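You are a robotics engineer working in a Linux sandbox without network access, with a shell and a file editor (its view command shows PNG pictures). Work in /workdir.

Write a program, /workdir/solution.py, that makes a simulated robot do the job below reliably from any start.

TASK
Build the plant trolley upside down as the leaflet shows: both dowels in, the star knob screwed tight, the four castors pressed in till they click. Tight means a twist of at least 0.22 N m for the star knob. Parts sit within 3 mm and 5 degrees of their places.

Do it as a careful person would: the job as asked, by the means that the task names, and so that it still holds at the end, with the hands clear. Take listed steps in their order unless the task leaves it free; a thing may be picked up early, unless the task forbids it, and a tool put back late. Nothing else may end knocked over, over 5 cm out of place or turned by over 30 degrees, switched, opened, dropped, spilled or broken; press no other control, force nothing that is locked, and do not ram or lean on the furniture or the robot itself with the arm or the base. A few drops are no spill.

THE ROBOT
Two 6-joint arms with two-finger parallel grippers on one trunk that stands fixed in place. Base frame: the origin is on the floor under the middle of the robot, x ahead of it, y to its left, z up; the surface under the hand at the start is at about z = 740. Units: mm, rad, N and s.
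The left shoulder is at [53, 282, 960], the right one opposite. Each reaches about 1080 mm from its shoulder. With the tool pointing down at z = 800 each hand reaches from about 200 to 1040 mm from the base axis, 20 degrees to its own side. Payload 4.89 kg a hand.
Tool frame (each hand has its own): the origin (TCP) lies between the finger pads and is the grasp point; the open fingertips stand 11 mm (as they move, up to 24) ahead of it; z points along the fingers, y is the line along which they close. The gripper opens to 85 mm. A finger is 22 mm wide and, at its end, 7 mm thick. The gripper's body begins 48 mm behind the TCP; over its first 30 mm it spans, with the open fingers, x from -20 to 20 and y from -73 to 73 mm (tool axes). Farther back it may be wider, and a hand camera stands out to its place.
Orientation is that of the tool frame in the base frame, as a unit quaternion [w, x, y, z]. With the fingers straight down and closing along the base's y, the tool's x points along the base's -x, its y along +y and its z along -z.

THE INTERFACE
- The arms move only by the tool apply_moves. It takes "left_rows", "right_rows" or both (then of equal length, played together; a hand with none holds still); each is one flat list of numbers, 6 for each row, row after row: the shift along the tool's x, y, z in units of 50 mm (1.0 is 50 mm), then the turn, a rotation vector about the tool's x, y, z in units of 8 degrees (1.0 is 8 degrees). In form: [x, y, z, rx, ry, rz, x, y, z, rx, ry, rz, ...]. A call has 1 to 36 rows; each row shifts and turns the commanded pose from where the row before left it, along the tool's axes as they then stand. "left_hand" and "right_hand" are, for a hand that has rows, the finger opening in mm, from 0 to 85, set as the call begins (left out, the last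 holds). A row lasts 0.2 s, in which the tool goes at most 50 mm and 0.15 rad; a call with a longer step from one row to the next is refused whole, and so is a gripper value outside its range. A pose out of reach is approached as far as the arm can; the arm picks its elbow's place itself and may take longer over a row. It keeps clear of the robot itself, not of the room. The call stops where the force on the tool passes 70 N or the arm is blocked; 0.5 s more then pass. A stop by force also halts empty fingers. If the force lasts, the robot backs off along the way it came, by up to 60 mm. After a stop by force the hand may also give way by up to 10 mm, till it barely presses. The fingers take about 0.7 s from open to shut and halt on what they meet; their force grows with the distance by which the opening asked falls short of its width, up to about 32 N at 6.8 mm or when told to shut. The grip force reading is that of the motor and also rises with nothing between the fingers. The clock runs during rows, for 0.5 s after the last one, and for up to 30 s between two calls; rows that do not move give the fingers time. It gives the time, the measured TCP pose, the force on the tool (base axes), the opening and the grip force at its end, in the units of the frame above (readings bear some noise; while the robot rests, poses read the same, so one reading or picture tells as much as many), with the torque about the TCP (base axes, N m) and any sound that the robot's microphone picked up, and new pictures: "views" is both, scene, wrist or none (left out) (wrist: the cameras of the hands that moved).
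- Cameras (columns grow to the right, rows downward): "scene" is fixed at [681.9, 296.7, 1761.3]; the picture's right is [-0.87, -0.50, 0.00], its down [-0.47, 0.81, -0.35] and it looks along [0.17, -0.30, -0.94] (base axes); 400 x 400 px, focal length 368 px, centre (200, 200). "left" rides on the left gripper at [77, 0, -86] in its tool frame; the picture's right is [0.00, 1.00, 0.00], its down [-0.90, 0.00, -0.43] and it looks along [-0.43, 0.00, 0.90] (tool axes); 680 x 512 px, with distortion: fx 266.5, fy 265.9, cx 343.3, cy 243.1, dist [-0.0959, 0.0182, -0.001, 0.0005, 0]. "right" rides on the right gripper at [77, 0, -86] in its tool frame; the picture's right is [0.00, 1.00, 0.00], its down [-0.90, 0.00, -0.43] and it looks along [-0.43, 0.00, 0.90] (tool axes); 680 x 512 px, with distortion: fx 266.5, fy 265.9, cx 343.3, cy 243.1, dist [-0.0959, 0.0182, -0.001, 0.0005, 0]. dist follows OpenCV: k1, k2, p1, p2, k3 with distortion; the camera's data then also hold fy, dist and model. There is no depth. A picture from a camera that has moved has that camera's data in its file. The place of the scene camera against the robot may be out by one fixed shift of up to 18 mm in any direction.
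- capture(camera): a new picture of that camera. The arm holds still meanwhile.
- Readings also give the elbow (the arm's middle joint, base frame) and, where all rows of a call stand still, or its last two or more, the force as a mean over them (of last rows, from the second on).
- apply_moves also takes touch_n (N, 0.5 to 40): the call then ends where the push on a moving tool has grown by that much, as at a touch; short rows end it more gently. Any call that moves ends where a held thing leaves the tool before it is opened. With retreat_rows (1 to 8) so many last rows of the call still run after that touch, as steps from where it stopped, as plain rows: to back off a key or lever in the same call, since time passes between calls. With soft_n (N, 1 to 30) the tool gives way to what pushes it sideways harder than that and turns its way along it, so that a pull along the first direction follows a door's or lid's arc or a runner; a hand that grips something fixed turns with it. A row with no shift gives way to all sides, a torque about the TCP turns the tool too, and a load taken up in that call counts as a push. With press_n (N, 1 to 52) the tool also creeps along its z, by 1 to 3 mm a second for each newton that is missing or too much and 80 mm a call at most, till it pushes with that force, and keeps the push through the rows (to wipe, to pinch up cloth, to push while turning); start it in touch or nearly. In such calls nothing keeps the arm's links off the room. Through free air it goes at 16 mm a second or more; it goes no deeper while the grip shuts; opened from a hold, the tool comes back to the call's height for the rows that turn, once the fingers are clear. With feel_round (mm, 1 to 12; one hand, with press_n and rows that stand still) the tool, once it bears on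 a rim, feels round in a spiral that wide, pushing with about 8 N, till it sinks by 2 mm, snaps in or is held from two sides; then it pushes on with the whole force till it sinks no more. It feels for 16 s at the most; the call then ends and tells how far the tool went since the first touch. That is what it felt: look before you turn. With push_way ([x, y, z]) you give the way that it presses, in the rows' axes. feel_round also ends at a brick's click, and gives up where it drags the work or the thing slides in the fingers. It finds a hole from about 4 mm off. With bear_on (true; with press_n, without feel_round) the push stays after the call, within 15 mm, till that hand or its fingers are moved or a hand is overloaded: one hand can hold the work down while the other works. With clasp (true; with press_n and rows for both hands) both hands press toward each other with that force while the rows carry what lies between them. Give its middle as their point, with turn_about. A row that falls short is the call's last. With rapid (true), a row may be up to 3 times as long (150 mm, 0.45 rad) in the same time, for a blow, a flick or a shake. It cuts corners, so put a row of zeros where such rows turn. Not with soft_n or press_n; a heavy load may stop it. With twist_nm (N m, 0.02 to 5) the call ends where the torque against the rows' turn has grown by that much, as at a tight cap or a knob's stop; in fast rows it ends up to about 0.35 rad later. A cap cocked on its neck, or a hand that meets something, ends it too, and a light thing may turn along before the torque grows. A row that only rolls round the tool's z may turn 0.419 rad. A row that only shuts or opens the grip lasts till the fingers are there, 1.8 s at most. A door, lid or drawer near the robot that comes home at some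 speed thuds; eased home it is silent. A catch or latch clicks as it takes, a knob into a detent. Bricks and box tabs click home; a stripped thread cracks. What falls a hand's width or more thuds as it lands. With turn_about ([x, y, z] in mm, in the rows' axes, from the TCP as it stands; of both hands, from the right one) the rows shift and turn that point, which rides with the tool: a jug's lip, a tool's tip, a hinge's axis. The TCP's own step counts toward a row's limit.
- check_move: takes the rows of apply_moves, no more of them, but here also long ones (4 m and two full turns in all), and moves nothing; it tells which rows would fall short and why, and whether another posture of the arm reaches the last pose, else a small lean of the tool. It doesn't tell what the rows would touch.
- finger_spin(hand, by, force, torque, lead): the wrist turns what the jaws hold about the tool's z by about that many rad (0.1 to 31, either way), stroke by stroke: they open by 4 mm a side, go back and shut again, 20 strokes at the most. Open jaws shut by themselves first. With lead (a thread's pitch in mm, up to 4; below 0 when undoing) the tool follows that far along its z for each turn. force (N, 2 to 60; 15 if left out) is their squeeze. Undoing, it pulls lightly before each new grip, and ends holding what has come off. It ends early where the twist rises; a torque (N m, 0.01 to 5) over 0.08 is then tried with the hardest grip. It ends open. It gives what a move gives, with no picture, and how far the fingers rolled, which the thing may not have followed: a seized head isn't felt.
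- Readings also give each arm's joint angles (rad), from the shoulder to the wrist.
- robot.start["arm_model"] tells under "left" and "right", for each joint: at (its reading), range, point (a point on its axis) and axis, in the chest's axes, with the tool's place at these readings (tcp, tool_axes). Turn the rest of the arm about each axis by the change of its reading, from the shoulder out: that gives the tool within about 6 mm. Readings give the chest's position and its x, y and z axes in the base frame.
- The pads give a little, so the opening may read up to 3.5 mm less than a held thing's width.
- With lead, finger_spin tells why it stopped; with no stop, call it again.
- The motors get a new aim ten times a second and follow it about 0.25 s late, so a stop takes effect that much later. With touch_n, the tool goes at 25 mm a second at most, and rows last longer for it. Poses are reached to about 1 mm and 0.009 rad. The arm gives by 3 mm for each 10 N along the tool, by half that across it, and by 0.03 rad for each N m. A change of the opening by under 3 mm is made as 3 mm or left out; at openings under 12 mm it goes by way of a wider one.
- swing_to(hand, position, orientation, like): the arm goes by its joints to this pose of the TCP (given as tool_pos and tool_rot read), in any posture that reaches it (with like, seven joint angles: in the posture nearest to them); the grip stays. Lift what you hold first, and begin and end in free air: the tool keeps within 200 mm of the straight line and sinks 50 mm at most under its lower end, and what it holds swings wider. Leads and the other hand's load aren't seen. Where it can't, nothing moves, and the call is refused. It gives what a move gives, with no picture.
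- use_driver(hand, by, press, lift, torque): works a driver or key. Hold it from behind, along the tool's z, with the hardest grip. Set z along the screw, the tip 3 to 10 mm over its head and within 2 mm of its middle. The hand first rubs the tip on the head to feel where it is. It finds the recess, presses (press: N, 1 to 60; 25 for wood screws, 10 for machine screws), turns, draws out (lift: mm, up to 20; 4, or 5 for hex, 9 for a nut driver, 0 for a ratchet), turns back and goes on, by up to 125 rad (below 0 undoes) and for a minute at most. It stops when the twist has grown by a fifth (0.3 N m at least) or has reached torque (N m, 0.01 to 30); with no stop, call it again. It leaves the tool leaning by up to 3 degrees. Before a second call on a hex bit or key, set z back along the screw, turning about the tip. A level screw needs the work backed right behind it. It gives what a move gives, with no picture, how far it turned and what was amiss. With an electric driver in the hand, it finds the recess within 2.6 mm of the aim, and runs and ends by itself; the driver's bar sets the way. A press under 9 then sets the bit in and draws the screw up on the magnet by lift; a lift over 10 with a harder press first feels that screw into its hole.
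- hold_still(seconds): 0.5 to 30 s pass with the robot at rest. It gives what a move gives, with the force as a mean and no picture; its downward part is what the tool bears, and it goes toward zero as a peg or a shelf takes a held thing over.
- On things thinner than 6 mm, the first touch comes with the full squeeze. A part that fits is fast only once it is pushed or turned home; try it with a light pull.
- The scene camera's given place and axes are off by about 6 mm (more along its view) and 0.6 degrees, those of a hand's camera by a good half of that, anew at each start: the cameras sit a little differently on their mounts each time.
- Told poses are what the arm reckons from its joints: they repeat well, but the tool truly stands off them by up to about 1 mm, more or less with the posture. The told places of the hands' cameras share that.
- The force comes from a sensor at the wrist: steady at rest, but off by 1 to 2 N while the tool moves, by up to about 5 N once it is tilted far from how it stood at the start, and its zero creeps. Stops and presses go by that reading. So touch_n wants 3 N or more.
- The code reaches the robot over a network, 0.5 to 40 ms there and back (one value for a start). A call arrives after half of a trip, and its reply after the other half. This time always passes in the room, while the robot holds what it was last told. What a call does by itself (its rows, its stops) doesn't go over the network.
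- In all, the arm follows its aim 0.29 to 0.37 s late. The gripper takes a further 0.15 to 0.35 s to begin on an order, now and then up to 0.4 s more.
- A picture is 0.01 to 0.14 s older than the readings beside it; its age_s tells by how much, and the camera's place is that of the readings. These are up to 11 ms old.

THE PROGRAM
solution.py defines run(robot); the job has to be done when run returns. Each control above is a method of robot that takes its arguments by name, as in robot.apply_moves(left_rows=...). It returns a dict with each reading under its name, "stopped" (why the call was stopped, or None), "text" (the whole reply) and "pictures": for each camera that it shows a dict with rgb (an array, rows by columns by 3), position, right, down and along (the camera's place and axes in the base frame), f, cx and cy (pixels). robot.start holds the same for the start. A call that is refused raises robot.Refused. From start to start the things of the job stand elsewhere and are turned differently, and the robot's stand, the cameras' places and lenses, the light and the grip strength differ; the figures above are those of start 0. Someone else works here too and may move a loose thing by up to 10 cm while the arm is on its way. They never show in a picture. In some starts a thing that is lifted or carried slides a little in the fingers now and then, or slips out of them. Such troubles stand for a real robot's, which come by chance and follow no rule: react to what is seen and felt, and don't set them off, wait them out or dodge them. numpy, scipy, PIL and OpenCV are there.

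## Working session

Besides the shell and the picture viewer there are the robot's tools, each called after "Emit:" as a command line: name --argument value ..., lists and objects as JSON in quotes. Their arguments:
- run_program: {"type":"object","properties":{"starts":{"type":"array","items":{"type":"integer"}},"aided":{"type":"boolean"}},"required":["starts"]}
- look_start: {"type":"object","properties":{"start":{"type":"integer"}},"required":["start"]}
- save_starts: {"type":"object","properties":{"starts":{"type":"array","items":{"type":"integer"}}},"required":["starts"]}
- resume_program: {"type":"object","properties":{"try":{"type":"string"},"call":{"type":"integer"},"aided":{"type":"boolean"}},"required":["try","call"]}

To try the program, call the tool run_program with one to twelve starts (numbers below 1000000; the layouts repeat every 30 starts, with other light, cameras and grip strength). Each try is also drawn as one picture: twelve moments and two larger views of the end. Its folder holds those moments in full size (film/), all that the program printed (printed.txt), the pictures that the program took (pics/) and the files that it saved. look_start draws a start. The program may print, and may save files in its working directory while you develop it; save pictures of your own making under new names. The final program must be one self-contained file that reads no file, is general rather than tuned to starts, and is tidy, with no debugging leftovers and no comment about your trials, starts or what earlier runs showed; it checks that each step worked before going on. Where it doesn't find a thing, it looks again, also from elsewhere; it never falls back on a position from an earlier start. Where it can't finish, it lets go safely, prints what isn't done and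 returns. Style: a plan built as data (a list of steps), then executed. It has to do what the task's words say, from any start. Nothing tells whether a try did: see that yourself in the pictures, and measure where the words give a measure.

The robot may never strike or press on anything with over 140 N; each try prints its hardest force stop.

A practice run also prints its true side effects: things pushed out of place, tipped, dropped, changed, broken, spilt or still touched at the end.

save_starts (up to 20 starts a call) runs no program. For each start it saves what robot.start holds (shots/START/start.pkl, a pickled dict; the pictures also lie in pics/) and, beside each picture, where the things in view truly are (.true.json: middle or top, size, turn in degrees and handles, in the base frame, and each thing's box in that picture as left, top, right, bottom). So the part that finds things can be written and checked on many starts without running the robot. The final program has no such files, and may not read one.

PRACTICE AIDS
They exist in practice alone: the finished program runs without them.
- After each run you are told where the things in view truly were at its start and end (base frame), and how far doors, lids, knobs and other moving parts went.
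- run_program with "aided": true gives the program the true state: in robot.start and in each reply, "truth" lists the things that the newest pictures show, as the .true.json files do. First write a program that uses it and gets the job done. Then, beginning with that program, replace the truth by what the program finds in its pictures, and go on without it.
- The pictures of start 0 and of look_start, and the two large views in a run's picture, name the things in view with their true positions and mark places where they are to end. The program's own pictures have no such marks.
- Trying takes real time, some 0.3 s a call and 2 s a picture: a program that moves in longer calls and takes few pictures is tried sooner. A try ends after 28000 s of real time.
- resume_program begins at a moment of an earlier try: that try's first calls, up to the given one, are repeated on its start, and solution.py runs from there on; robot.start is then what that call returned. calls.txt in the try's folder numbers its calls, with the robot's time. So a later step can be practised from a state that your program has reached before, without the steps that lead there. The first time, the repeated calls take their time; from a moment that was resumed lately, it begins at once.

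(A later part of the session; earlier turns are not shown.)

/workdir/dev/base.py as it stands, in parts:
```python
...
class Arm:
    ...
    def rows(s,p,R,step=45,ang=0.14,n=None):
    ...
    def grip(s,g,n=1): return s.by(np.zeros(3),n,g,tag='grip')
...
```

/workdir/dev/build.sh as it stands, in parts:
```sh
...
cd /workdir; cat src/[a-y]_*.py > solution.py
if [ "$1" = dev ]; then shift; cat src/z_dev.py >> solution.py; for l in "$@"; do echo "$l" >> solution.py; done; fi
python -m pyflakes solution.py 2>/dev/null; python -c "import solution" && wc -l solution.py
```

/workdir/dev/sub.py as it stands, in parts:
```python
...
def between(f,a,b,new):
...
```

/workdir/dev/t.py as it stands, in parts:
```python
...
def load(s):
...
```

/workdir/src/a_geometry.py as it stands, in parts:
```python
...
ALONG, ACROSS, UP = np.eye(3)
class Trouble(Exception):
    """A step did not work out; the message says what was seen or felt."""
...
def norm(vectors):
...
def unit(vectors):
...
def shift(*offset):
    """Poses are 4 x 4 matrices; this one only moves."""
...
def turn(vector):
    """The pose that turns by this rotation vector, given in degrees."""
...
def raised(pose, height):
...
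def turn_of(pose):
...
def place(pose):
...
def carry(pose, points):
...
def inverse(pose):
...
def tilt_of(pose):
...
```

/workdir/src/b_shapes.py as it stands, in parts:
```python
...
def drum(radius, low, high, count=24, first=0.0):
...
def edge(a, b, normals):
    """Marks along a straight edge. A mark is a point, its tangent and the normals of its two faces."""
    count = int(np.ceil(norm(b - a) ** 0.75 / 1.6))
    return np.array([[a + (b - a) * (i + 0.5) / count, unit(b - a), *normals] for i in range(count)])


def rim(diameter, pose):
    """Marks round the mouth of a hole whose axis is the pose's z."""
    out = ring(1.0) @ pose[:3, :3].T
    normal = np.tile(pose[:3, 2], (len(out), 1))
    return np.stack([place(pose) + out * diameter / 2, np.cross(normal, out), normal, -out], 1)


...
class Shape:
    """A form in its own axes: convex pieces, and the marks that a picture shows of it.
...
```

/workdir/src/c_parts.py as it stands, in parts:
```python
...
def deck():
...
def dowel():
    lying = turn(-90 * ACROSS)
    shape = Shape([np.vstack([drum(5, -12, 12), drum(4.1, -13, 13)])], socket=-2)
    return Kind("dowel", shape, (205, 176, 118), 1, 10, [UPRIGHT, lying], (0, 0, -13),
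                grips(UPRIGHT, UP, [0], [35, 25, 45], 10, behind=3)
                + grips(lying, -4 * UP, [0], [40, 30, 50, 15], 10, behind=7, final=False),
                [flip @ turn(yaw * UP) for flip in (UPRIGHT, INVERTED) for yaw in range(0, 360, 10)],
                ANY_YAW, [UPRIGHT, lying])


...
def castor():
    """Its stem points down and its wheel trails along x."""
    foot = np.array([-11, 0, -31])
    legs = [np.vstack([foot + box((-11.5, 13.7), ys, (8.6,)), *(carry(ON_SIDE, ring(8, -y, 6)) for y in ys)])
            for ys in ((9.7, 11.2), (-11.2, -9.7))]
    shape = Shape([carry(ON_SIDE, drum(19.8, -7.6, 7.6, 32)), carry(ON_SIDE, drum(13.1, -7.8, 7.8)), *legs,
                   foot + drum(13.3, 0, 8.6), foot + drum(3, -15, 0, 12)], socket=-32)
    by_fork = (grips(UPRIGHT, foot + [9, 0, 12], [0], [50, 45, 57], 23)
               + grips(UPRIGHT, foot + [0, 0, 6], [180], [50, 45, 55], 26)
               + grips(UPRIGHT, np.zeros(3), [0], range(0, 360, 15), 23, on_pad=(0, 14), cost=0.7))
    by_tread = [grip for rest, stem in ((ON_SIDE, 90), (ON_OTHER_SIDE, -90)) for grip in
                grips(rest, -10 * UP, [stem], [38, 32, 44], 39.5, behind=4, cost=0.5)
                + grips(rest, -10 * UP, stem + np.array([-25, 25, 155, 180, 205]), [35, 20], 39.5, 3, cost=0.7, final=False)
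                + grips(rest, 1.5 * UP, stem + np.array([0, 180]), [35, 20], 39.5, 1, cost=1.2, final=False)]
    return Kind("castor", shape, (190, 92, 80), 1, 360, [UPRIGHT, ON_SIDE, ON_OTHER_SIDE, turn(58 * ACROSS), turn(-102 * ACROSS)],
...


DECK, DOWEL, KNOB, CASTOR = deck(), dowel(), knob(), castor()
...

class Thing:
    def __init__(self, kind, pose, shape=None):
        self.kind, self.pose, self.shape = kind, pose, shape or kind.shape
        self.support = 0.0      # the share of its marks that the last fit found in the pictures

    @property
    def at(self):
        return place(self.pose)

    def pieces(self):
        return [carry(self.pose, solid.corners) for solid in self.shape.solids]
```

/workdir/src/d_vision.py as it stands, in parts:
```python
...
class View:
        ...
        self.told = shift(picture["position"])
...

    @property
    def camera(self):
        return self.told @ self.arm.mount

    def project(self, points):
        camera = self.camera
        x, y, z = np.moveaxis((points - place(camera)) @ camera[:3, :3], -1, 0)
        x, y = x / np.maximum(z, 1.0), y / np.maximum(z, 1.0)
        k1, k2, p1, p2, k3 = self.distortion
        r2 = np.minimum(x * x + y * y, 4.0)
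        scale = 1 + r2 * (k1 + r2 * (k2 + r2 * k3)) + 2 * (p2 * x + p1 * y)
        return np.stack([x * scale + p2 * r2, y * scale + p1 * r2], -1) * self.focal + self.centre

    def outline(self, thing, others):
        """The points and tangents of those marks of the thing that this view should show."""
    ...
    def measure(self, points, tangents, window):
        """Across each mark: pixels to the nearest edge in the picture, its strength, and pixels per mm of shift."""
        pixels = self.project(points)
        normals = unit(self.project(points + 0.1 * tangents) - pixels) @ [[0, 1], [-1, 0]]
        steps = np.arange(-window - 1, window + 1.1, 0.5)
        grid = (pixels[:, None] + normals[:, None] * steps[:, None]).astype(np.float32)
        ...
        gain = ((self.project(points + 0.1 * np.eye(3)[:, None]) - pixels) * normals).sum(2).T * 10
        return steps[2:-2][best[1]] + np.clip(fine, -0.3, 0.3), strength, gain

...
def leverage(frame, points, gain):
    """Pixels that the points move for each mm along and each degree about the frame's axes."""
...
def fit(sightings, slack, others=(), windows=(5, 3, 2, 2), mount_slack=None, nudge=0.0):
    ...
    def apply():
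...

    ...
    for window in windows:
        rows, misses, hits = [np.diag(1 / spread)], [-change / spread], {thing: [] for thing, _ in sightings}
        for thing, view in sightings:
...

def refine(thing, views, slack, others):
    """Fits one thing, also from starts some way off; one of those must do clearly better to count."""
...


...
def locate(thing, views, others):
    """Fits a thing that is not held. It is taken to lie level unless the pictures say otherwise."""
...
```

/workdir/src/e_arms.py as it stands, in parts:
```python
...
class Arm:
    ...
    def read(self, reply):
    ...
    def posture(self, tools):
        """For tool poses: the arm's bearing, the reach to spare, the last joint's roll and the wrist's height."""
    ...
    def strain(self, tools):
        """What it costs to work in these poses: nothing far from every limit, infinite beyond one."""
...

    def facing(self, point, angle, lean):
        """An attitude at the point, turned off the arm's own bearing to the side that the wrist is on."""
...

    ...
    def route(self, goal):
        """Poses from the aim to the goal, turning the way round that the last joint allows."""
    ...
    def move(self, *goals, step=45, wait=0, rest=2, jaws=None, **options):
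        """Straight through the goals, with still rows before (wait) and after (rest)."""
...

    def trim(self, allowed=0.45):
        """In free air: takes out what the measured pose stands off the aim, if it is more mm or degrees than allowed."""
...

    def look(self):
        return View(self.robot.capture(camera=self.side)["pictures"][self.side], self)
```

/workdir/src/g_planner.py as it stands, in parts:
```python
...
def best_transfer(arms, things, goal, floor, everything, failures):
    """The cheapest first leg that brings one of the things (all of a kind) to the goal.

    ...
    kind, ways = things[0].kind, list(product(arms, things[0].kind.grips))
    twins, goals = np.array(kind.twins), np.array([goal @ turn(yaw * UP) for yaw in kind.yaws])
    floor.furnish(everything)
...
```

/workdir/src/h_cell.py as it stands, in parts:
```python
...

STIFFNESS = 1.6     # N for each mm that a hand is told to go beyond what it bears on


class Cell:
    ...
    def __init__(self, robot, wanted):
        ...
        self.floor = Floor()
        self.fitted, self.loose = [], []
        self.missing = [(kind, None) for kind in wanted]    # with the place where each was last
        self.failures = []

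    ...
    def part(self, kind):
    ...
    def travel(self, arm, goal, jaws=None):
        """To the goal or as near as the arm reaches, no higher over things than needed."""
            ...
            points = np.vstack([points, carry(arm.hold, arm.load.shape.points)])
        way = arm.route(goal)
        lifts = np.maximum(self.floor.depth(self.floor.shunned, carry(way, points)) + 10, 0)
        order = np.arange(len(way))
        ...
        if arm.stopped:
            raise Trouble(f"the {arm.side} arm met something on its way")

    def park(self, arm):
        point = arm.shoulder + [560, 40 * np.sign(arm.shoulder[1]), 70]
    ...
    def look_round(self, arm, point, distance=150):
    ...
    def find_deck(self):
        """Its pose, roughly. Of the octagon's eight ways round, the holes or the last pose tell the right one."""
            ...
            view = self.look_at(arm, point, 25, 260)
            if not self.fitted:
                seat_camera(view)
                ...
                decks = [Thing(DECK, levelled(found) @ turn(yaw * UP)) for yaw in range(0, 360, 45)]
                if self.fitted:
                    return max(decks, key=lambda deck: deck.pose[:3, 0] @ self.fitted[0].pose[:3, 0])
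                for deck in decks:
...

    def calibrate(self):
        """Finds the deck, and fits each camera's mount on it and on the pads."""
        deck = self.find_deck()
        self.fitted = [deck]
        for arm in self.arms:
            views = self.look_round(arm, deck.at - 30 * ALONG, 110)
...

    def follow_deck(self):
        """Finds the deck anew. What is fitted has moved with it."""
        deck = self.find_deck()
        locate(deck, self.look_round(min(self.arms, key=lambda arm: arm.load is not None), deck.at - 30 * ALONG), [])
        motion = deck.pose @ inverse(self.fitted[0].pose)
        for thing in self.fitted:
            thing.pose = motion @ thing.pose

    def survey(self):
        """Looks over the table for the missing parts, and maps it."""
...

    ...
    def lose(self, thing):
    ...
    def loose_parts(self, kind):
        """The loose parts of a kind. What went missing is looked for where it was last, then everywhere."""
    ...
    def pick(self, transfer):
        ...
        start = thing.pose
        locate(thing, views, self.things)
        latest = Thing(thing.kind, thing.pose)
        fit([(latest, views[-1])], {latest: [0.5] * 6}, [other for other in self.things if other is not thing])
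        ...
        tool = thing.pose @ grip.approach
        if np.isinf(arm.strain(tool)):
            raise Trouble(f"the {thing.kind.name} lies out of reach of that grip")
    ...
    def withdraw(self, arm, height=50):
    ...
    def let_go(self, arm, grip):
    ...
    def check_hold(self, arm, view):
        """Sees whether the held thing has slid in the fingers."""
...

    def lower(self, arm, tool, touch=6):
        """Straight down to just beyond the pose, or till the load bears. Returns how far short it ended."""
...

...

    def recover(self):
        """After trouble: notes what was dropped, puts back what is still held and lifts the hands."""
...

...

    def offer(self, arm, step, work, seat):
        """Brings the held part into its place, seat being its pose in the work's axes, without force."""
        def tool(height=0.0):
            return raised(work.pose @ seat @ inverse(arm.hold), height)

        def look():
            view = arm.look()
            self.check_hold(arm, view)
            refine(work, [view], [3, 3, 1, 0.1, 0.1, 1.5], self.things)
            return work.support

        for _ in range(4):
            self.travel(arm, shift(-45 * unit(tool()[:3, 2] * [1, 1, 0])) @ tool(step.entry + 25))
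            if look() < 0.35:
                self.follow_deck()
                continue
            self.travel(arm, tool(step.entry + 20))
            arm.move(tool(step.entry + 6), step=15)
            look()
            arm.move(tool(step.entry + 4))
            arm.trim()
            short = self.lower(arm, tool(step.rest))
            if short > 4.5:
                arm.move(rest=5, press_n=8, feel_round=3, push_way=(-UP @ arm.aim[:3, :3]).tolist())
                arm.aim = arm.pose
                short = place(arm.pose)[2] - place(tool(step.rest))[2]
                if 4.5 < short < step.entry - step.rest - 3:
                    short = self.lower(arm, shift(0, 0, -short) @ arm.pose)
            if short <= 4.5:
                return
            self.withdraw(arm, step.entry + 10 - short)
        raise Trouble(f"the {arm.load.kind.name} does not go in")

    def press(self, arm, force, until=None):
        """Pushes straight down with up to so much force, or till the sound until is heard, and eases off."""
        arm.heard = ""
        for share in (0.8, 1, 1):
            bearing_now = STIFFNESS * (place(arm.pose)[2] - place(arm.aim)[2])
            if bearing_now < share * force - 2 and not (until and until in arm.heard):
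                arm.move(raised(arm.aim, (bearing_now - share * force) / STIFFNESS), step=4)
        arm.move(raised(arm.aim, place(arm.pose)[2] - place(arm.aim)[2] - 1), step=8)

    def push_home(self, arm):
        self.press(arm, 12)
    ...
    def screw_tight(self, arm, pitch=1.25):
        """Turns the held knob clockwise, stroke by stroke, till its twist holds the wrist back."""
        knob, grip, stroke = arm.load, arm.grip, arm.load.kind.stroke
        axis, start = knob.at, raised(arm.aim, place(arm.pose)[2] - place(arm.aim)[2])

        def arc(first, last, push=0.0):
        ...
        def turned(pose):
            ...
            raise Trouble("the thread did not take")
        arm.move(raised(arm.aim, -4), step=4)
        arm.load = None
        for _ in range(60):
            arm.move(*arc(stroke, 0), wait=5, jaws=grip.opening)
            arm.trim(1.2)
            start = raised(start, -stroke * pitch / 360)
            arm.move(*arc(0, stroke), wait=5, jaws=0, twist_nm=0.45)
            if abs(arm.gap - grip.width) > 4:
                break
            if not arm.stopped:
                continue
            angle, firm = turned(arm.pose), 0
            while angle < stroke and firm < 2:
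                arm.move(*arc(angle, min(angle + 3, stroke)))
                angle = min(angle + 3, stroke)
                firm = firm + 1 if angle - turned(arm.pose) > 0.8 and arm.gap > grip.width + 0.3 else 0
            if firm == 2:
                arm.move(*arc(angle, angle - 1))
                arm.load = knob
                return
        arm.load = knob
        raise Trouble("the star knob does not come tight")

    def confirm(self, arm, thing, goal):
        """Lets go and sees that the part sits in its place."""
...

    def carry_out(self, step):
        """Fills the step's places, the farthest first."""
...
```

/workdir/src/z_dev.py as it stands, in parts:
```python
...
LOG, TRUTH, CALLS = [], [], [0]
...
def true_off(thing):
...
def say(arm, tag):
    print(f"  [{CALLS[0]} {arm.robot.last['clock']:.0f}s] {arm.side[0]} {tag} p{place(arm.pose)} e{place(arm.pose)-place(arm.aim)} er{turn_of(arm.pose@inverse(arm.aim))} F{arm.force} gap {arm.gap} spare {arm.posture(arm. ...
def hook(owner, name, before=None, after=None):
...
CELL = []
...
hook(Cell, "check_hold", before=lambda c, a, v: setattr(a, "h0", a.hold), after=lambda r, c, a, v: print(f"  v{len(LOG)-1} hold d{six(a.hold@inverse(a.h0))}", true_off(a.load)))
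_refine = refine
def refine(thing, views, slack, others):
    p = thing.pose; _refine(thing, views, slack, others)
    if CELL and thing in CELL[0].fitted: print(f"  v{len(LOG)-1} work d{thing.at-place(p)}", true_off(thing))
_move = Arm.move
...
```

View /tmp/m.png

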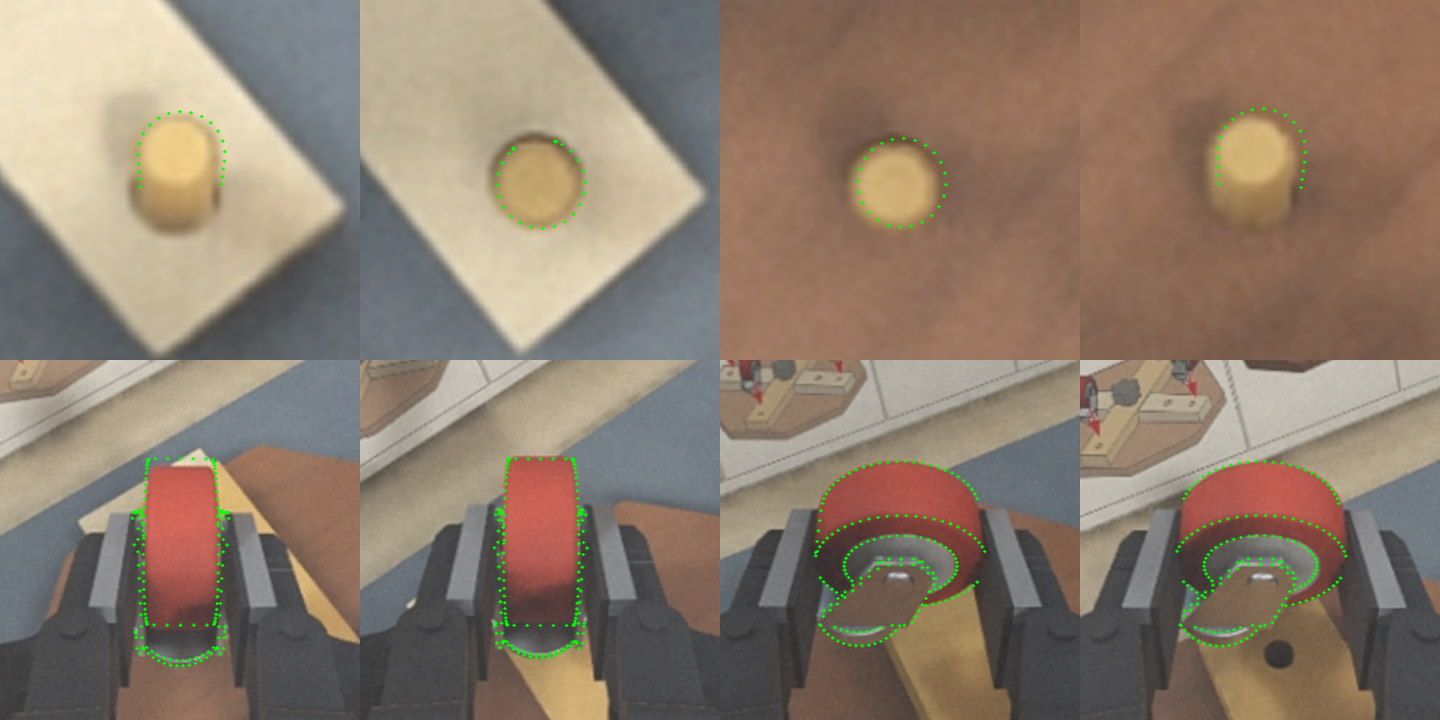

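```bash
cd /workdir; grep -n "PLAN\|^[a-z]" runs/023_start10/printed.txt | sed -n '25,60p' | cut -c1-190; python - <<'EOF'
from dev.sub import *
# marks carry their length
sub('b_shapes.py','"""Marks along a straight edge. A mark is a point, its tangent and the normals of its two faces."""','"""Marks along a straight edge. A mark is a point, the stretch that it stands for and its two faces\' normals."""')
sub('b_shapes.py',"unit(b - a), *normals]","(b - a) / count, *normals]")
sub('b_shapes.py',"np.cross(normal, out), normal, -out]","np.cross(normal, out) * np.pi * diameter / len(out), normal, -out]")
sub('c_parts.py',"Shape([np.vstack([drum(5, -12, 12), drum(4.1, -13, 13)])], socket=-2)","Shape([drum(5, -12.8, 12.8)], socket=-2)")
between('c_parts.py',"class Thing:",None,'''class Thing:
    """A part in the room. Once fitted it rides on its base, and moves with that."""

    def __init__(self, kind, pose, shape=None):
        self.kind, self.shape = kind, shape or kind.shape
        self.base, self.riders, self.own_pose = None, [], pose
        self.support = 0.0      # the share of its marks that the last fit found in the pictures

    @property
    def pose(self):
        return self.base.pose @ self.own_pose if self.base else self.own_pose

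    @pose.setter
    def pose(self, pose):
        self.own_pose = inverse(self.base.pose) @ pose if self.base else pose

    @property
    def at(self):
        return place(self.pose)

    def pieces(self):
        return [carry(self.pose, solid.corners) for solid in self.shape.solids]

    def take_on(self, rider):
        rider.base, rider.own_pose = self, inverse(self.pose) @ rider.pose
        self.riders.append(rider)
''')
sub('d_vision.py',"""        \"\"\"Across each mark: pixels to the nearest edge in the picture, its strength, and pixels per mm of shift.\"\"\"
        pixels = self.project(points)
        normals = unit(self.project(points + 0.1 * tangents) - pixels) @ [[0, 1], [-1, 0]]
""","""        \"\"\"For each mark: pixels to the nearest edge, that edge's strength, pixels per mm of shift, its weight.\"\"\"
        pixels = self.project(points)
        stretches = self.project(points + tangents) - pixels
        normals = unit(stretches) @ [[0, 1], [-1, 0]]
""")
sub('d_vision.py',"np.clip(fine, -0.3, 0.3), strength, gain","np.clip(fine, -0.3, 0.3), strength, gain, np.minimum(norm(stretches), 7) / 4")
between('d_vision.py',"        rows, misses, hits =","def refine(",'''        rows, misses, hits = [np.diag(1 / spread)], [-change / spread], {thing: np.array([0.0, 3.0]) for thing, _ in sightings}
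        for thing, view in sightings:
            points, tangents = (np.vstack(column) for column in zip(*(view.outline(part, others) for part in (thing, *thing.riders))))
            if len(points) == 0:
                continue
            miss, strength, gain, length = view.measure(points, tangents, window)
            row = np.zeros((len(points), len(spread)))
            row[:, -6:] = -leverage(view.camera, points, gain)
            if thing in slack:
                first = 6 * list(slack).index(thing)
                row[:, first:first + 6] = leverage(frames[thing], points, gain)
            weight = np.sqrt(length * strength / (1 + (3 * miss / window) ** 2))
            rows.append(row * weight[:, None])
            misses.append(miss * weight)
            hits[thing] += length @ (strength * np.exp(-(miss / 1.3) ** 2)), length.sum()
        change += np.linalg.lstsq(np.vstack(rows), np.concatenate(misses), rcond=None)[0]
        apply()
    for thing, (found, total) in hits.items():
        thing.support = found / total


''')
# planner: yaw about the foot
sub('g_planner.py',"np.array([goal @ turn(yaw * UP) for yaw in kind.yaws])","np.array([goal @ turn(yaw * UP) @ shift(np.negative(kind.foot)) for yaw in kind.yaws])")
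sub('g_planner.py',"(all of a kind) to the goal.","(all of a kind) with its foot to the goal.")
sub('c_parts.py',"[50, 45, 57], 23)","[50, 45, 55, 60, 64], 23)")
# cell
sub('h_cell.py',"""        self.fitted, self.loose = [], []
""","""        self.deck, self.loose = None, []
""")
sub('h_cell.py',"""    @property
    def things(self):""","""    @property
    def fitted(self):
        return [self.deck, *self.deck.riders] if self.deck else []

    @property
    def things(self):""")
s=open('src/h_cell.py').read()
s=s.replace("self.fitted[0]","self.deck").replace("if not self.fitted:","if not self.deck:").replace("if self.fitted:","if self.deck:")
s=s.replace("""        deck = self.find_deck()
        self.fitted = [deck]
""","""        self.deck = deck = self.find_deck()
""")
open('src/h_cell.py','w').write(s)
between('h_cell.py',"    def follow_deck(","    def survey(",'''    def follow_deck(self):
        self.deck.pose = self.find_deck().pose
        arm = min(self.arms, key=lambda arm: arm.load is not None)
        refine(self.deck, self.look_round(arm, self.deck.at - 30 * ALONG), [6, 6, 6, 0.05, 0.05, 3], self.things)

''')
sub('h_cell.py',"""        way = arm.route(goal)
""","""        if arm.deviation() > 1:
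            arm.aim = arm.pose
        way = arm.route(goal)
""")
sub('h_cell.py',"""met something on its way")
""","""met something on its way")
        arm.trim(1.3)
""")
between('e_arms.py',"    def trim(","    def look(",'''    def deviation(self):
        """How far the measured pose stands off the aim, in mm or about as many degrees."""
        error = inverse(self.aim) @ self.pose
        return max(norm(place(error)), 1.3 * norm(turn_of(error)))

    def trim(self, allowed=0.45):
        """In free air: takes out a deviation that is more than allowed."""
        goal = self.aim
        for _ in range(2):
            if self.deviation() > allowed:
                self.aim = self.pose
                self.move(goal)

''')
between('h_cell.py',"    def lower(","    def recover(",'''    def lower(self, arm, tool):
        """Straight down till the load bears, feeling for the hole if that is early. Returns how far short it ends."""
        def short():
            return place(arm.pose)[2] - place(tool)[2]

        arm.move(raised(tool, -3), step=3, touch_n=5)
        for _ in range(2):
            if short() > MISSED:
                before = short()
                arm.move(raised(arm.aim, -2), step=2, rest=0)
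                arm.move(rest=5, press_n=8, feel_round=4, push_way=(-UP @ arm.aim[:3, :3]).tolist())
                if short() > before - 3:
                    break
                if short() > MISSED:
                    arm.move(raised(arm.aim, -short() - 3), step=3, touch_n=5)
        return short()

    def lay_down(self, arm, pose):
        self.travel(arm, raised(pose, 22) @ inverse(arm.hold))
        self.check_hold(arm, arm.look())
        arm.move(raised(pose, 22) @ inverse(arm.hold))
        arm.trim()
        self.lower(arm, pose @ inverse(arm.hold))
        arm.ease()
        self.let_go(arm, arm.grip)

''')
sub('h_cell.py',"what it bears on\n","what it bears on\nMISSED = 4.5        # a part that bears so far above its place has missed the hole\n")
sub('e_arms.py',"    def look(",'''    @property
    def push(self):
        """How far the aim lies under the measured pose."""
        return place(self.pose)[2] - place(self.aim)[2]

    def ease(self):
        """Takes the downward push off."""
        if self.push > 1:
            self.move(raised(self.aim, self.push - 0.5), step=8)

    def look(''')
between('h_cell.py',"    def offer(","    def push_home(",'''    def offer(self, arm, step, work, seat):
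        """Brings the held part into its place, seat being its pose in the work's axes, without force."""
        def tool(height):
            return raised(work.pose @ seat @ inverse(arm.hold), height)

        def look():
            view = arm.look()
            self.check_hold(arm, view)
            refine(self.deck, [view], [3, 3, 1, 0.1, 0.1, 2.6], self.things)
            if work is not self.deck:
                refine(work, [view], [0.3, 0.3, 0.1, 0.03, 0.03, 0.2], self.things)
            return self.deck.support

        for _ in range(3):
            self.travel(arm, shift(-45 * unit(tool(0)[:3, 2] * [1, 1, 0])) @ tool(step.entry + 25))
            if look() < 0.4:
                self.follow_deck()
                continue
            self.travel(arm, tool(step.entry + 8))
            look()
            if np.isinf(arm.strain(tool(0), margin=False)):
                break
            arm.move(tool(step.entry + 4))
            arm.trim()
            short = self.lower(arm, tool(step.rest))
            if short <= MISSED:
                return
            self.withdraw(arm, step.entry + 20 - short)
        raise Trouble(f"the {arm.load.kind.name} does not go in")

    def press(self, arm, force, until=None):
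        """Pushes straight down with up to so much force, or till the sound until is heard, and eases off."""
        arm.heard = ""
        for share in (0.8, 1, 1):
            more = share * force / STIFFNESS - arm.push
            if more > 1.5 and not (until and until in arm.heard):
                arm.move(raised(arm.aim, -more), step=4)
        arm.ease()

''')
sub('h_cell.py',"np.isinf(arm.strain(tool(0), margin=False))","not arm.reaches(tool(0))")
sub('h_cell.py',"if np.isinf(arm.strain(tool)):","if not arm.reaches(tool):")
sub('e_arms.py',"    def facing(",'''    def reaches(self, tool):
        _, spare, roll, _ = self.posture(tool)
        return spare > 1.5 and abs(roll) < self.roll_limit - 0.5

    def facing(''')
sub('h_cell.py',"knob.at, raised(arm.aim, place(arm.pose)[2] - place(arm.aim)[2])","knob.at, raised(arm.aim, arm.push)")
sub('h_cell.py',"stroke by stroke, till its twist holds the wrist back.\"\"\"","stroke by stroke, till it pries the jaws apart or holds the wrist back.\n\n        Either takes about 0.5 N m.\n        \"\"\"")
between('h_cell.py',"        arm.move(raised(arm.aim, -4), step=4)\n        arm.load = None","    def confirm(",'''        arm.move(raised(arm.aim, -4), step=4)
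        arm.load, snug = None, arm.gap
        for _ in range(60):
            arm.move(*arc(stroke, 0), wait=5, jaws=grip.opening)
            arm.trim(1.2)
            start = raised(start, -stroke * pitch / 360)
            arm.move(*arc(0, stroke), wait=5, jaws=0, twist_nm=0.45)
            snug = min(snug, arm.gap)
            if abs(arm.gap - grip.width) > 4:
                break
            angle, lags, signs = turned(arm.pose) if arm.stopped else stroke, [], 0
            while angle < stroke + 5 and (lags or arm.stopped or arm.gap > snug + 0.6):
                arm.move(*arc(angle, angle + 2.5))
                angle += 2.5
                lags.append(angle - turned(arm.pose))
                signs = signs + 1 if arm.gap > snug + 0.25 or lags[-1] > lags[0] + 1.2 else 0
                if signs == 2:
                    arm.move(*arc(angle, angle - 1))
                    return
        self.let_go(arm, grip)
        raise Trouble("the star knob does not come tight")

''')
between('h_cell.py',"        locate(thing, views, self.things)\n        off, askew","    def carry_out(",'''        refine(self.deck, views, [2, 2, 1, 0.1, 0.1, 2.6], self.things)
        locate(thing, views, self.things)
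        error = inverse(work.pose @ seat) @ thing.pose
        off = norm(np.maximum(place(error), [-np.inf, -np.inf, 0]))
        askew = tilt_of(error) if thing.kind.period < 180 or thing.kind is CASTOR else norm(turn_of(error))
        if thing.support < 0.4:
            self.lose(thing)
            raise Trouble(f"the {thing.kind.name} is not seen in its place")
        if off > 2.8 or askew > 4.5:
            raise Trouble(f"the {thing.kind.name} sits {off:.1f} mm and {askew:.0f} degrees off its place")
        self.loose.remove(thing)
        self.deck.take_on(thing)

    def fit_part(self, step, onto, spot):
        self.failures = []
        for _ in range(12):
            try:
                things, work = self.loose_parts(step.kind), self.part(onto)
                goal = work.pose @ shift(spot) @ turn(step.yaw * UP)
                in_the_way = [thing for thing in things if norm(thing.at - place(goal)) < thing.shape.radius + 10]
                transfer = best_transfer(self.arms, in_the_way or things, goal, self.floor, self.things, self.failures)
                seat = inverse(work.pose) @ transfer.end
                self.pick(transfer)
                if not transfer.final:
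                    self.lay_down(transfer.arm, transfer.end)
                    continue
                self.offer(transfer.arm, step, work, seat)
                step.fasten(self, transfer.arm)
                return self.confirm(transfer.arm, transfer.thing, work, seat)
            except Trouble as trouble:
                print(f"{step.name}: {trouble}")
                self.recover()
        raise Trouble("it failed too often")

''')
sub('h_cell.py',"def confirm(self, arm, thing, goal):","def confirm(self, arm, thing, work, seat):")
sub('h_cell.py',"""        off = norm(np.maximum(place(error), [-np.inf, -np.inf, 0]))
        askew = tilt_of(error) if thing.kind.period < 180 or thing.kind is CASTOR else norm(turn_of(error))
""","""        foot = carry(error, np.array([thing.kind.foot]))[0] - thing.kind.foot
        off = norm(np.r_[foot[:2], max(foot[2], 0)])
        askew = norm(turn_of(error)) if len(thing.kind.yaws) == 2 else tilt_of(error)
""")
sub('z_dev.py','(arm.stopped or "")[:70]','(arm.stopped or "").split("): ")[-1][:50 if "touch" in tag else 90]')
sub('z_dev.py','if CELL and thing in CELL[0].fitted: print(f"  v{len(LOG)-1} work d{thing.at-place(p)}", true_off(thing))','if CELL and thing in CELL[0].fitted and (len(views)==1 and thing is WORK[0] or thing.support<.6): print(f"  v{len(LOG)-1} work d{thing.at-place(p)}", true_off(thing))')
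sub('z_dev.py','_refine = refine','WORK=[0]\nhook(Cell,"offer",before=lambda c,a,s,w,seat:WORK.__setitem__(0,w))\n_refine = refine')
EOF
dev/build.sh dev
```

```text
270:done: screw the star knob tight
271:PLAN castor [ 845.1 -227.1  802.3] left cost 0.80 w 23 slant 0.0 | az -90 lean 57 cam 0.8 spare 19 roll 124 -> [1074.5   40.5  819. ] az -35 lean 57 cam 0.8 spare 9 roll 164 
319:press in the castors: the castor does not go in
325:PLAN castor [ 846.3 -224.8  819.1] left cost 0.81 w 23 slant 0.0 | az -90 lean 57 cam 0.8 spare 19 roll 123 -> [1075.9   34.2  819.2] az -33 lean 57 cam 0.8 spare 7 roll 166 
327:press in the castors: the castor is not where it was
329:PLAN castor [ 761.1 -306.8  753. ] right cost 4.98 w 39.5 slant 0.0 | az -42 lean 35 cam 0.6 spare 293 roll 137 -> [717.5 100.  753.3] az -15 lean 35 cam 0.6 spare 160 roll 134 LAY DOWN
334:PLAN castor [717.8 100.2 751.1] left cost 2.64 w 39.5 slant 0.0 | az -170 lean 32 cam -0.5 spare 68 roll -162 -> [1075.9   34.2  819.2] az -28 lean 58 cam 0.8 spare 9 roll 170 
338:press in the castors: the castor slipped out of the fingers
339:PLAN castor [689.7 117.1 751.3] left cost 2.32 w 39.5 slant 0.0 | az -69 lean 32 cam -0.5 spare 320 roll -62 -> [1075.9   34.2  819.2] az -28 lean 58 cam 0.8 spare 9 roll 170 
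343:press in the castors: the castor slipped out of the fingers
344:PLAN castor [712.2 114.9 752.1] left cost 2.37 w 39.5 slant 0.0 | az -85 lean 32 cam -0.5 spare 268 roll -80 -> [1075.9   34.2  819.2] az -28 lean 58 cam 0.8 spare 9 roll 170 
388:press in the castors: the castor does not go in
394:PLAN castor [712.5 114.3 751.9] left cost 2.13 w 39.5 slant 0.0 | az -87 lean 36 cam -0.6 spare 268 roll -84 -> [1075.4   34.4  819.9] az -33 lean 58 cam 0.8 spare 7 roll 167 
441:press in the castors: the castor does not go in
445:PLAN castor [713.  115.  752.2] left cost 2.28 w 39.5 slant 0.0 | az -88 lean 36 cam -0.6 spare 265 roll -84 -> [1075.5   34.2  819.6] az -28 lean 58 cam 0.8 spare 9 roll 170 
467:press in the castors: the left arm met something on its way
470:PLAN castor [712.7 115.7 752.8] left cost 2.12 w 39.5 slant 0.0 | az -89 lean 36 cam -0.6 spare 263 roll -85 -> [1075.2   34.5  819.9] az -33 lean 58 cam 0.8 spare 7 roll 167 
505:press in the castors: the left arm met something on its way
508:PLAN castor [713.5 116.4 752.3] left cost 2.11 w 39.5 slant 0.0 | az -83 lean 36 cam -0.6 spare 276 roll -79 -> [1075.4   34.5  819.5] az -33 lean 58 cam 0.8 spare 7 roll 167 
512:press in the castors: the castor slipped out of the fingers
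513:PLAN castor [767.1  91.4 752.8] left cost 2.09 w 39.5 slant 0.0 | az -57 lean 32 cam -0.5 spare 254 roll -45 -> [1075.4   34.5  819.5] az -33 lean 58 cam 0.8 spare 7 roll 167 
545:press in the castors: the left arm met something on its way
548:PLAN castor [767.5  91.2 752.8] left cost 2.18 w 39.5 slant 0.0 | az -59 lean 36 cam -0.6 spare 260 roll -47 -> [1075.4   34.2  819.7] az -28 lean 58 cam 0.8 spare 9 roll 170 
591:press in the castors: the castor does not go in
597:stopped: it failed too often; not done: press in the castors
598:calls 1047 views 190 cpu 153
1370 solution.py
```

Emit:
run_program --starts '[10,11]' --aided true

```text
start 10: the program ran to its end; ended at 842 s after 363 calls; force stops 0; side effects: none; picture: runs/024_start10/film.png
truly, at the start (base frame, mm): lower batten middle [935.0, 302.0, 774.0], turned 0.0 degrees; upper batten middle [935.0, 388.0, 774.0], turned 0.0 degrees; locating dowel middle [840.0, 230.0, 768.0], turned -90.0 degrees; locating dowel middle [900.0, 230.0, 768.0], turned -90.0 degrees; star knob middle [850.0, -130.0, 766.0], turned 0.0 degrees; stem castor middle [845.0, -224.0, 790.0], turned -90.0 degrees; stem castor middle [845.0, -309.0, 790.0], turned -90.0 degrees; stem castor middle [925.0, -224.0, 790.0], turned -90.0 degrees; stem castor middle [925.0, -309.0, 790.0], turned -90.0 degrees; seat cover middle [962.0, -519.0, 798.0], its own corners [[832.0, -636.0, 799.0], [1080.0, -641.0, 799.0], [1087.0, -409.0, 799.0], [839.0, -404.0, 799.0]], 100% lying open; stool seat board middle [960.0, -520.0, 789.0], turned 0.0 degrees
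truly, at the end (base frame, mm): lower batten middle [966.0, 39.0, 779.0], turned -93.0 degrees; upper batten middle [966.0, 39.0, 779.0], turned -3.0 degrees; star knob middle [965.0, 40.0, 799.0], turned -12.0 degrees; stem castor middle [1073.0, 30.0, 806.0], turned -32.0 degrees; stem castor middle [868.0, 36.0, 806.0], turned -78.0 degrees; stem castor middle [960.0, -69.0, 806.0], turned -98.0 degrees; stem castor middle [964.0, 133.0, 806.0], turned -137.0 degrees; seat cover middle [962.0, -519.0, 798.0], its own corners [[832.0, -636.0, 799.0], [1080.0, -641.0, 799.0], [1087.0, -409.0, 799.0], [839.0, -404.0, 799.0]], 100% lying open; stool seat board middle [960.0, -520.0, 789.0], turned 0.0 degrees
truly, parts that move: island right top drawer slides from 0 (shut) to 351 (open) mm: 0 at the start, 0 to 0 on the way, 0 at the end
tilt 0
  v58 hold d[-0.1  0.2 -0.1 -0.   0.   0.1] castor at [960.6 -72.5 840.6] yaw -98.0 tilt 0.3 sup 0.73 | err [ 0.9 -1.2 -0.5] true yaw -99.0 tilt 0
  v58 work d[-0.   0.1  0. ] lower batten at [966.3  38.5 777.3] yaw -92.7 tilt 0.3 sup 0.94 | err [ 0.3 -0.5 -1.7] true yaw -93.0 tilt 0
  [326 776s] r touch_n=5 p[959.6 -72.9 819.1] e[0. 0. 0.] er[-0.  0. -0.] F[-3.2  1.5  1.6] gap 26.1 spare 34 roll -104 the force on the tool changed by as much as was as 
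  [327 778s] r  p[959.4 -73.7 817.4] e[-0.2 -0.8 14.8] er[ 0.8 -0.6  0.1] F[-9.7  0.1 26.5] gap 26.1 spare 36 roll -104  snap
  [328 780s] r  p[959.5 -73.4 817.6] e[-0.1 -0.5  0.7] er[ 0.2 -0.3  0.1] F[-2.4  1.2  2.9] gap 26.1 spare 35 roll -104  snap
  v60 located castor at [959.8 -72.7 819.1] yaw -97.4 tilt 0.0 sup 0.76 | err [ 0.1 -1.4  0. ] true yaw -98.0 tilt 0
PLAN castor [ 845.  -312.2  802.5] right cost 0.08 w 26 slant 0.0 | az 90 lean 50 cam 0.8 spare 133 roll -66 -> [869.   32.7 817.2] az 102 lean 50 cam 0.8 spare 36 roll -85 
  v62 located castor at [ 845.1 -312.   802.9] yaw -90.0 tilt 0.0 sup 0.79 | err [ 0.1 -0.7 -0.2] true yaw -90.0 tilt 0
  [344 807s] r jaws=0 p[ 845.4 -312.2  801.7] e[ 0.3 -0.2  0.1] er[ 0.1 -0.  -0.1] F[-3.4  1.1  0.7] gap 26.1 spare 135 roll -67  
  v63 hold d[-0.  -0.2 -0.3 -0.   0.  -0. ] castor at [878.  -11.6 856.8] yaw -77.9 tilt 0.3 sup 0.70 | err [ 0.5 -1.4 -0.3] true yaw -78.0 tilt 0
  v63 work d[ 0.   0.1 -0. ] upper batten at [966.3  38.1 777.7] yaw -2.6 tilt 0.1 sup 0.94 | err [ 0.3 -0.9 -1.3] true yaw -3.0 tilt 0
  v64 hold d[ 0.3  0.   0.5 -0.   0.  -0. ] castor at [869.   32.7 841.2] yaw -77.4 tilt 0.3 sup 0.67 | err [ 0.5 -1.1  0.1] true yaw -78.0 tilt 0
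  v64 work d[ 0. -0.  0.] upper batten at [966.1  38.5 778. ] yaw -2.6 tilt 0.1 sup 0.88 | err [ 0.1 -0.5 -1. ] true yaw -3.0 tilt 0
  [353 823s] r touch_n=5 p[868.9  32.1 818.7] e[0.1 0.3 1.9] er[ 0.1  0.2 -0.2] F[-4.6  1.2  3.5] gap 26.1 spare 36 roll -85  
  [354 825s] r  p[868.7  31.7 817.4] e[-0.1 -0.  15.2] er[ 0.8  0.3 -0.2] F[-11.    0.   26.8] gap 26.1 spare 37 roll -85  snap
  [355 826s] r  p[868.7  32.  817.6] e[-0.1  0.2  0.7] er[-0.1  0.1 -0.3] F[-3.3  1.5  1. ] gap 26.1 spare 37 roll -85  snap
  v66 located castor at [868.8  32.1 818.7] yaw -77.8 tilt 0.0 sup 0.80 | err [ 0.3 -1.7 -0.4] true yaw -78.0 tilt 0
done: press in the castors
  [362 841s] r jaws=None p[ 620.4 -459.  1032.5] e[0.2 0.9 2.6] er[-0.2  0.3  0.1] F[0.5 0.3 1.5] gap 84.6 spare 359 roll -147  
calls 363 views 67 cpu 89

start 11: the program ran to its end; ended at 1585 s after 724 calls; force stops 0; side effects: none; picture: runs/024_start11/film.png
truly, at the start (base frame, mm): lower batten middle [935.0, 302.0, 774.0], turned 0.0 degrees; upper batten middle [935.0, 388.0, 774.0], turned 0.0 degrees; locating dowel middle [840.0, 230.0, 768.0], turned -90.0 degrees; locating dowel middle [900.0, 230.0, 768.0], turned -90.0 degrees; star knob middle [850.0, -130.0, 766.0], turned 0.0 degrees; stem castor middle [845.0, -224.0, 790.0], turned -90.0 degrees; stem castor middle [845.0, -309.0, 790.0], turned -90.0 degrees; stem castor middle [925.0, -224.0, 790.0], turned -90.0 degrees; stem castor middle [925.0, -309.0, 790.0], turned -90.0 degrees
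truly, at the end (base frame, mm): lower batten middle [974.0, 35.0, 785.0], turned -93.0 degrees; upper batten middle [974.0, 35.0, 785.0], turned -3.0 degrees; locating dowel middle [970.0, -25.0, 780.0], turned -108.0 degrees; star knob middle [972.0, 36.0, 805.0], turned 1.0 degrees; stem castor middle [845.0, -224.0, 790.0], turned -90.0 degrees; stem castor middle [845.0, -309.0, 790.0], turned -90.0 degrees; stem castor middle [925.0, -224.0, 790.0], turned -90.0 degrees; stem castor middle [925.0, -309.0, 790.0], turned -90.0 degrees; seat cover middle [962.0, -519.0, 798.0], its own corners [[832.0, -636.0, 799.0], [1080.0, -641.0, 799.0], [1087.0, -409.0, 799.0], [839.0, -404.0, 799.0]], 100% lying open; stool seat board middle [960.0, -520.0, 789.0], turned 0.0 degrees
truly, parts that move: island right top drawer slides from 0 (shut) to 351 (open) mm: 0 at the start, 0 to 0 on the way, 0 at the end; cordless stapler trigger slides from 0 (shut) to 7 (open) mm: -0 at the start, -0 to -0 on the way, -0 at the end
 [-0.4  0.   0.9] true yaw 0.0 tilt 5
  [636 1407s] l touch_n=5 p[965.2  44.5 822. ] e[0. 0. 0.] er[-0. -0. -0.] F[ 0.8 -0.3 -5.9] gap 35.6 spare 64 roll 137 the force on the tool changed by as much as was as 
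PLAN star knob [969.8  36.3 811.2] left cost 0.58 w 35.5 slant 0.0 | az -60 lean 45 cam 0.7 spare 63 roll 137 -> [966.3  38.8 803.6] az -25 lean 45 cam 0.7 spare 96 roll 171 
  v140 located star knob at [970.5  35.9 810.8] yaw -59.8 tilt 0.0 sup 0.86 | err [ 0.5 -0.1  0.6] true yaw 0.0 tilt 3
  [648 1429s] l jaws=0 p[965.7  44.2 820.7] e[-0.1  0.2 -0.1] er[ 0.2 -0.1  0. ] F[-0.7  1.1  0.9] gap 35.6 spare 63 roll 136  
  v141 hold d[-0.   0.2  0.2 -0.   0.   0. ] star knob at [925.5  58.1 836.6] yaw -25.3 tilt 0.5 sup 0.54 | err [-0.5  0.   0.4] true yaw 35.0 tilt 2
  v141 work d[-0.3  0.1  0.3] deck at [966.   38.7 769.2] yaw -93.1 tilt 0.4 sup 0.10 | err [ 39.  -19.3 -31.8] true yaw -58.0 tilt 2 <<<<
screw the star knob tight: the deck is nowhere to be seen
  v148 hold d[-0.5 -0.1 -0.2  0.  -0.  -0.1] star knob at [970.7  36.4 832.4] yaw -59.5 tilt 0.2 sup 0.54 | err [-0.3  0.4  0.2] true yaw 1.0 tilt 5
  [676 1487s] l touch_n=5 p[965.6  44.5 820.9] e[0. 0. 0.] er[-0. -0.  0.] F[ 1.  -0.5 -4.9] gap 35.6 spare 64 roll 136 the force on the tool changed by as much as was as 
PLAN star knob [970.3  36.7 810.7] left cost 0.57 w 35.5 slant 0.0 | az -59 lean 45 cam 0.7 spare 64 roll 136 -> [966.   38.9 803.9] az -26 lean 45 cam 0.7 spare 96 roll 171 
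  v150 located star knob at [971.3  36.1 810.8] yaw -59.2 tilt 0.0 sup 0.85 | err [0.3 0.1 0.6] true yaw 1.0 tilt 3
  [689 1511s] l jaws=0 p[966.4  44.6 821.4] e[-0.1  0.4  0.6] er[ 0.  -0.3  0.3] F[-1.2  1.5  1.7] gap 35.6 spare 64 roll 137  
  v151 hold d[-0.1  0.1  0.1 -0.   0.   0. ] star knob at [924.6  58.2 837.6] yaw -25.3 tilt 0.4 sup 0.58 | err [-0.4  0.1  0.4] true yaw 35.0 tilt 3
  v151 work d[-0.  -0.1 -0.2] deck at [965.9  38.6 769. ] yaw -92.8 tilt 0.4 sup 0.10 | err [ 39.9 -19.4 -33. ] true yaw -59.0 tilt 3 <<<<
screw the star knob tight: the deck is nowhere to be seen
  v158 hold d[-0.6 -0.2 -0.   0.  -0.  -0. ] star knob at [972.4  36.5 832.5] yaw -58.5 tilt 0.4 sup 0.62 | err [0.4 0.5 0.3] true yaw 2.0 tilt 5
  [719 1571s] l touch_n=5 p[967.   44.6 822.6] e[0. 0. 0.] er[-0. -0.  0.] F[ 0.5  0.1 -7.1] gap 35.6 spare 63 roll 137 the force on the tool changed by as much as was as 
stopped: it failed too often; not done: screw the star knob tight, press in the castors
calls 724 views 159 cpu 174
```

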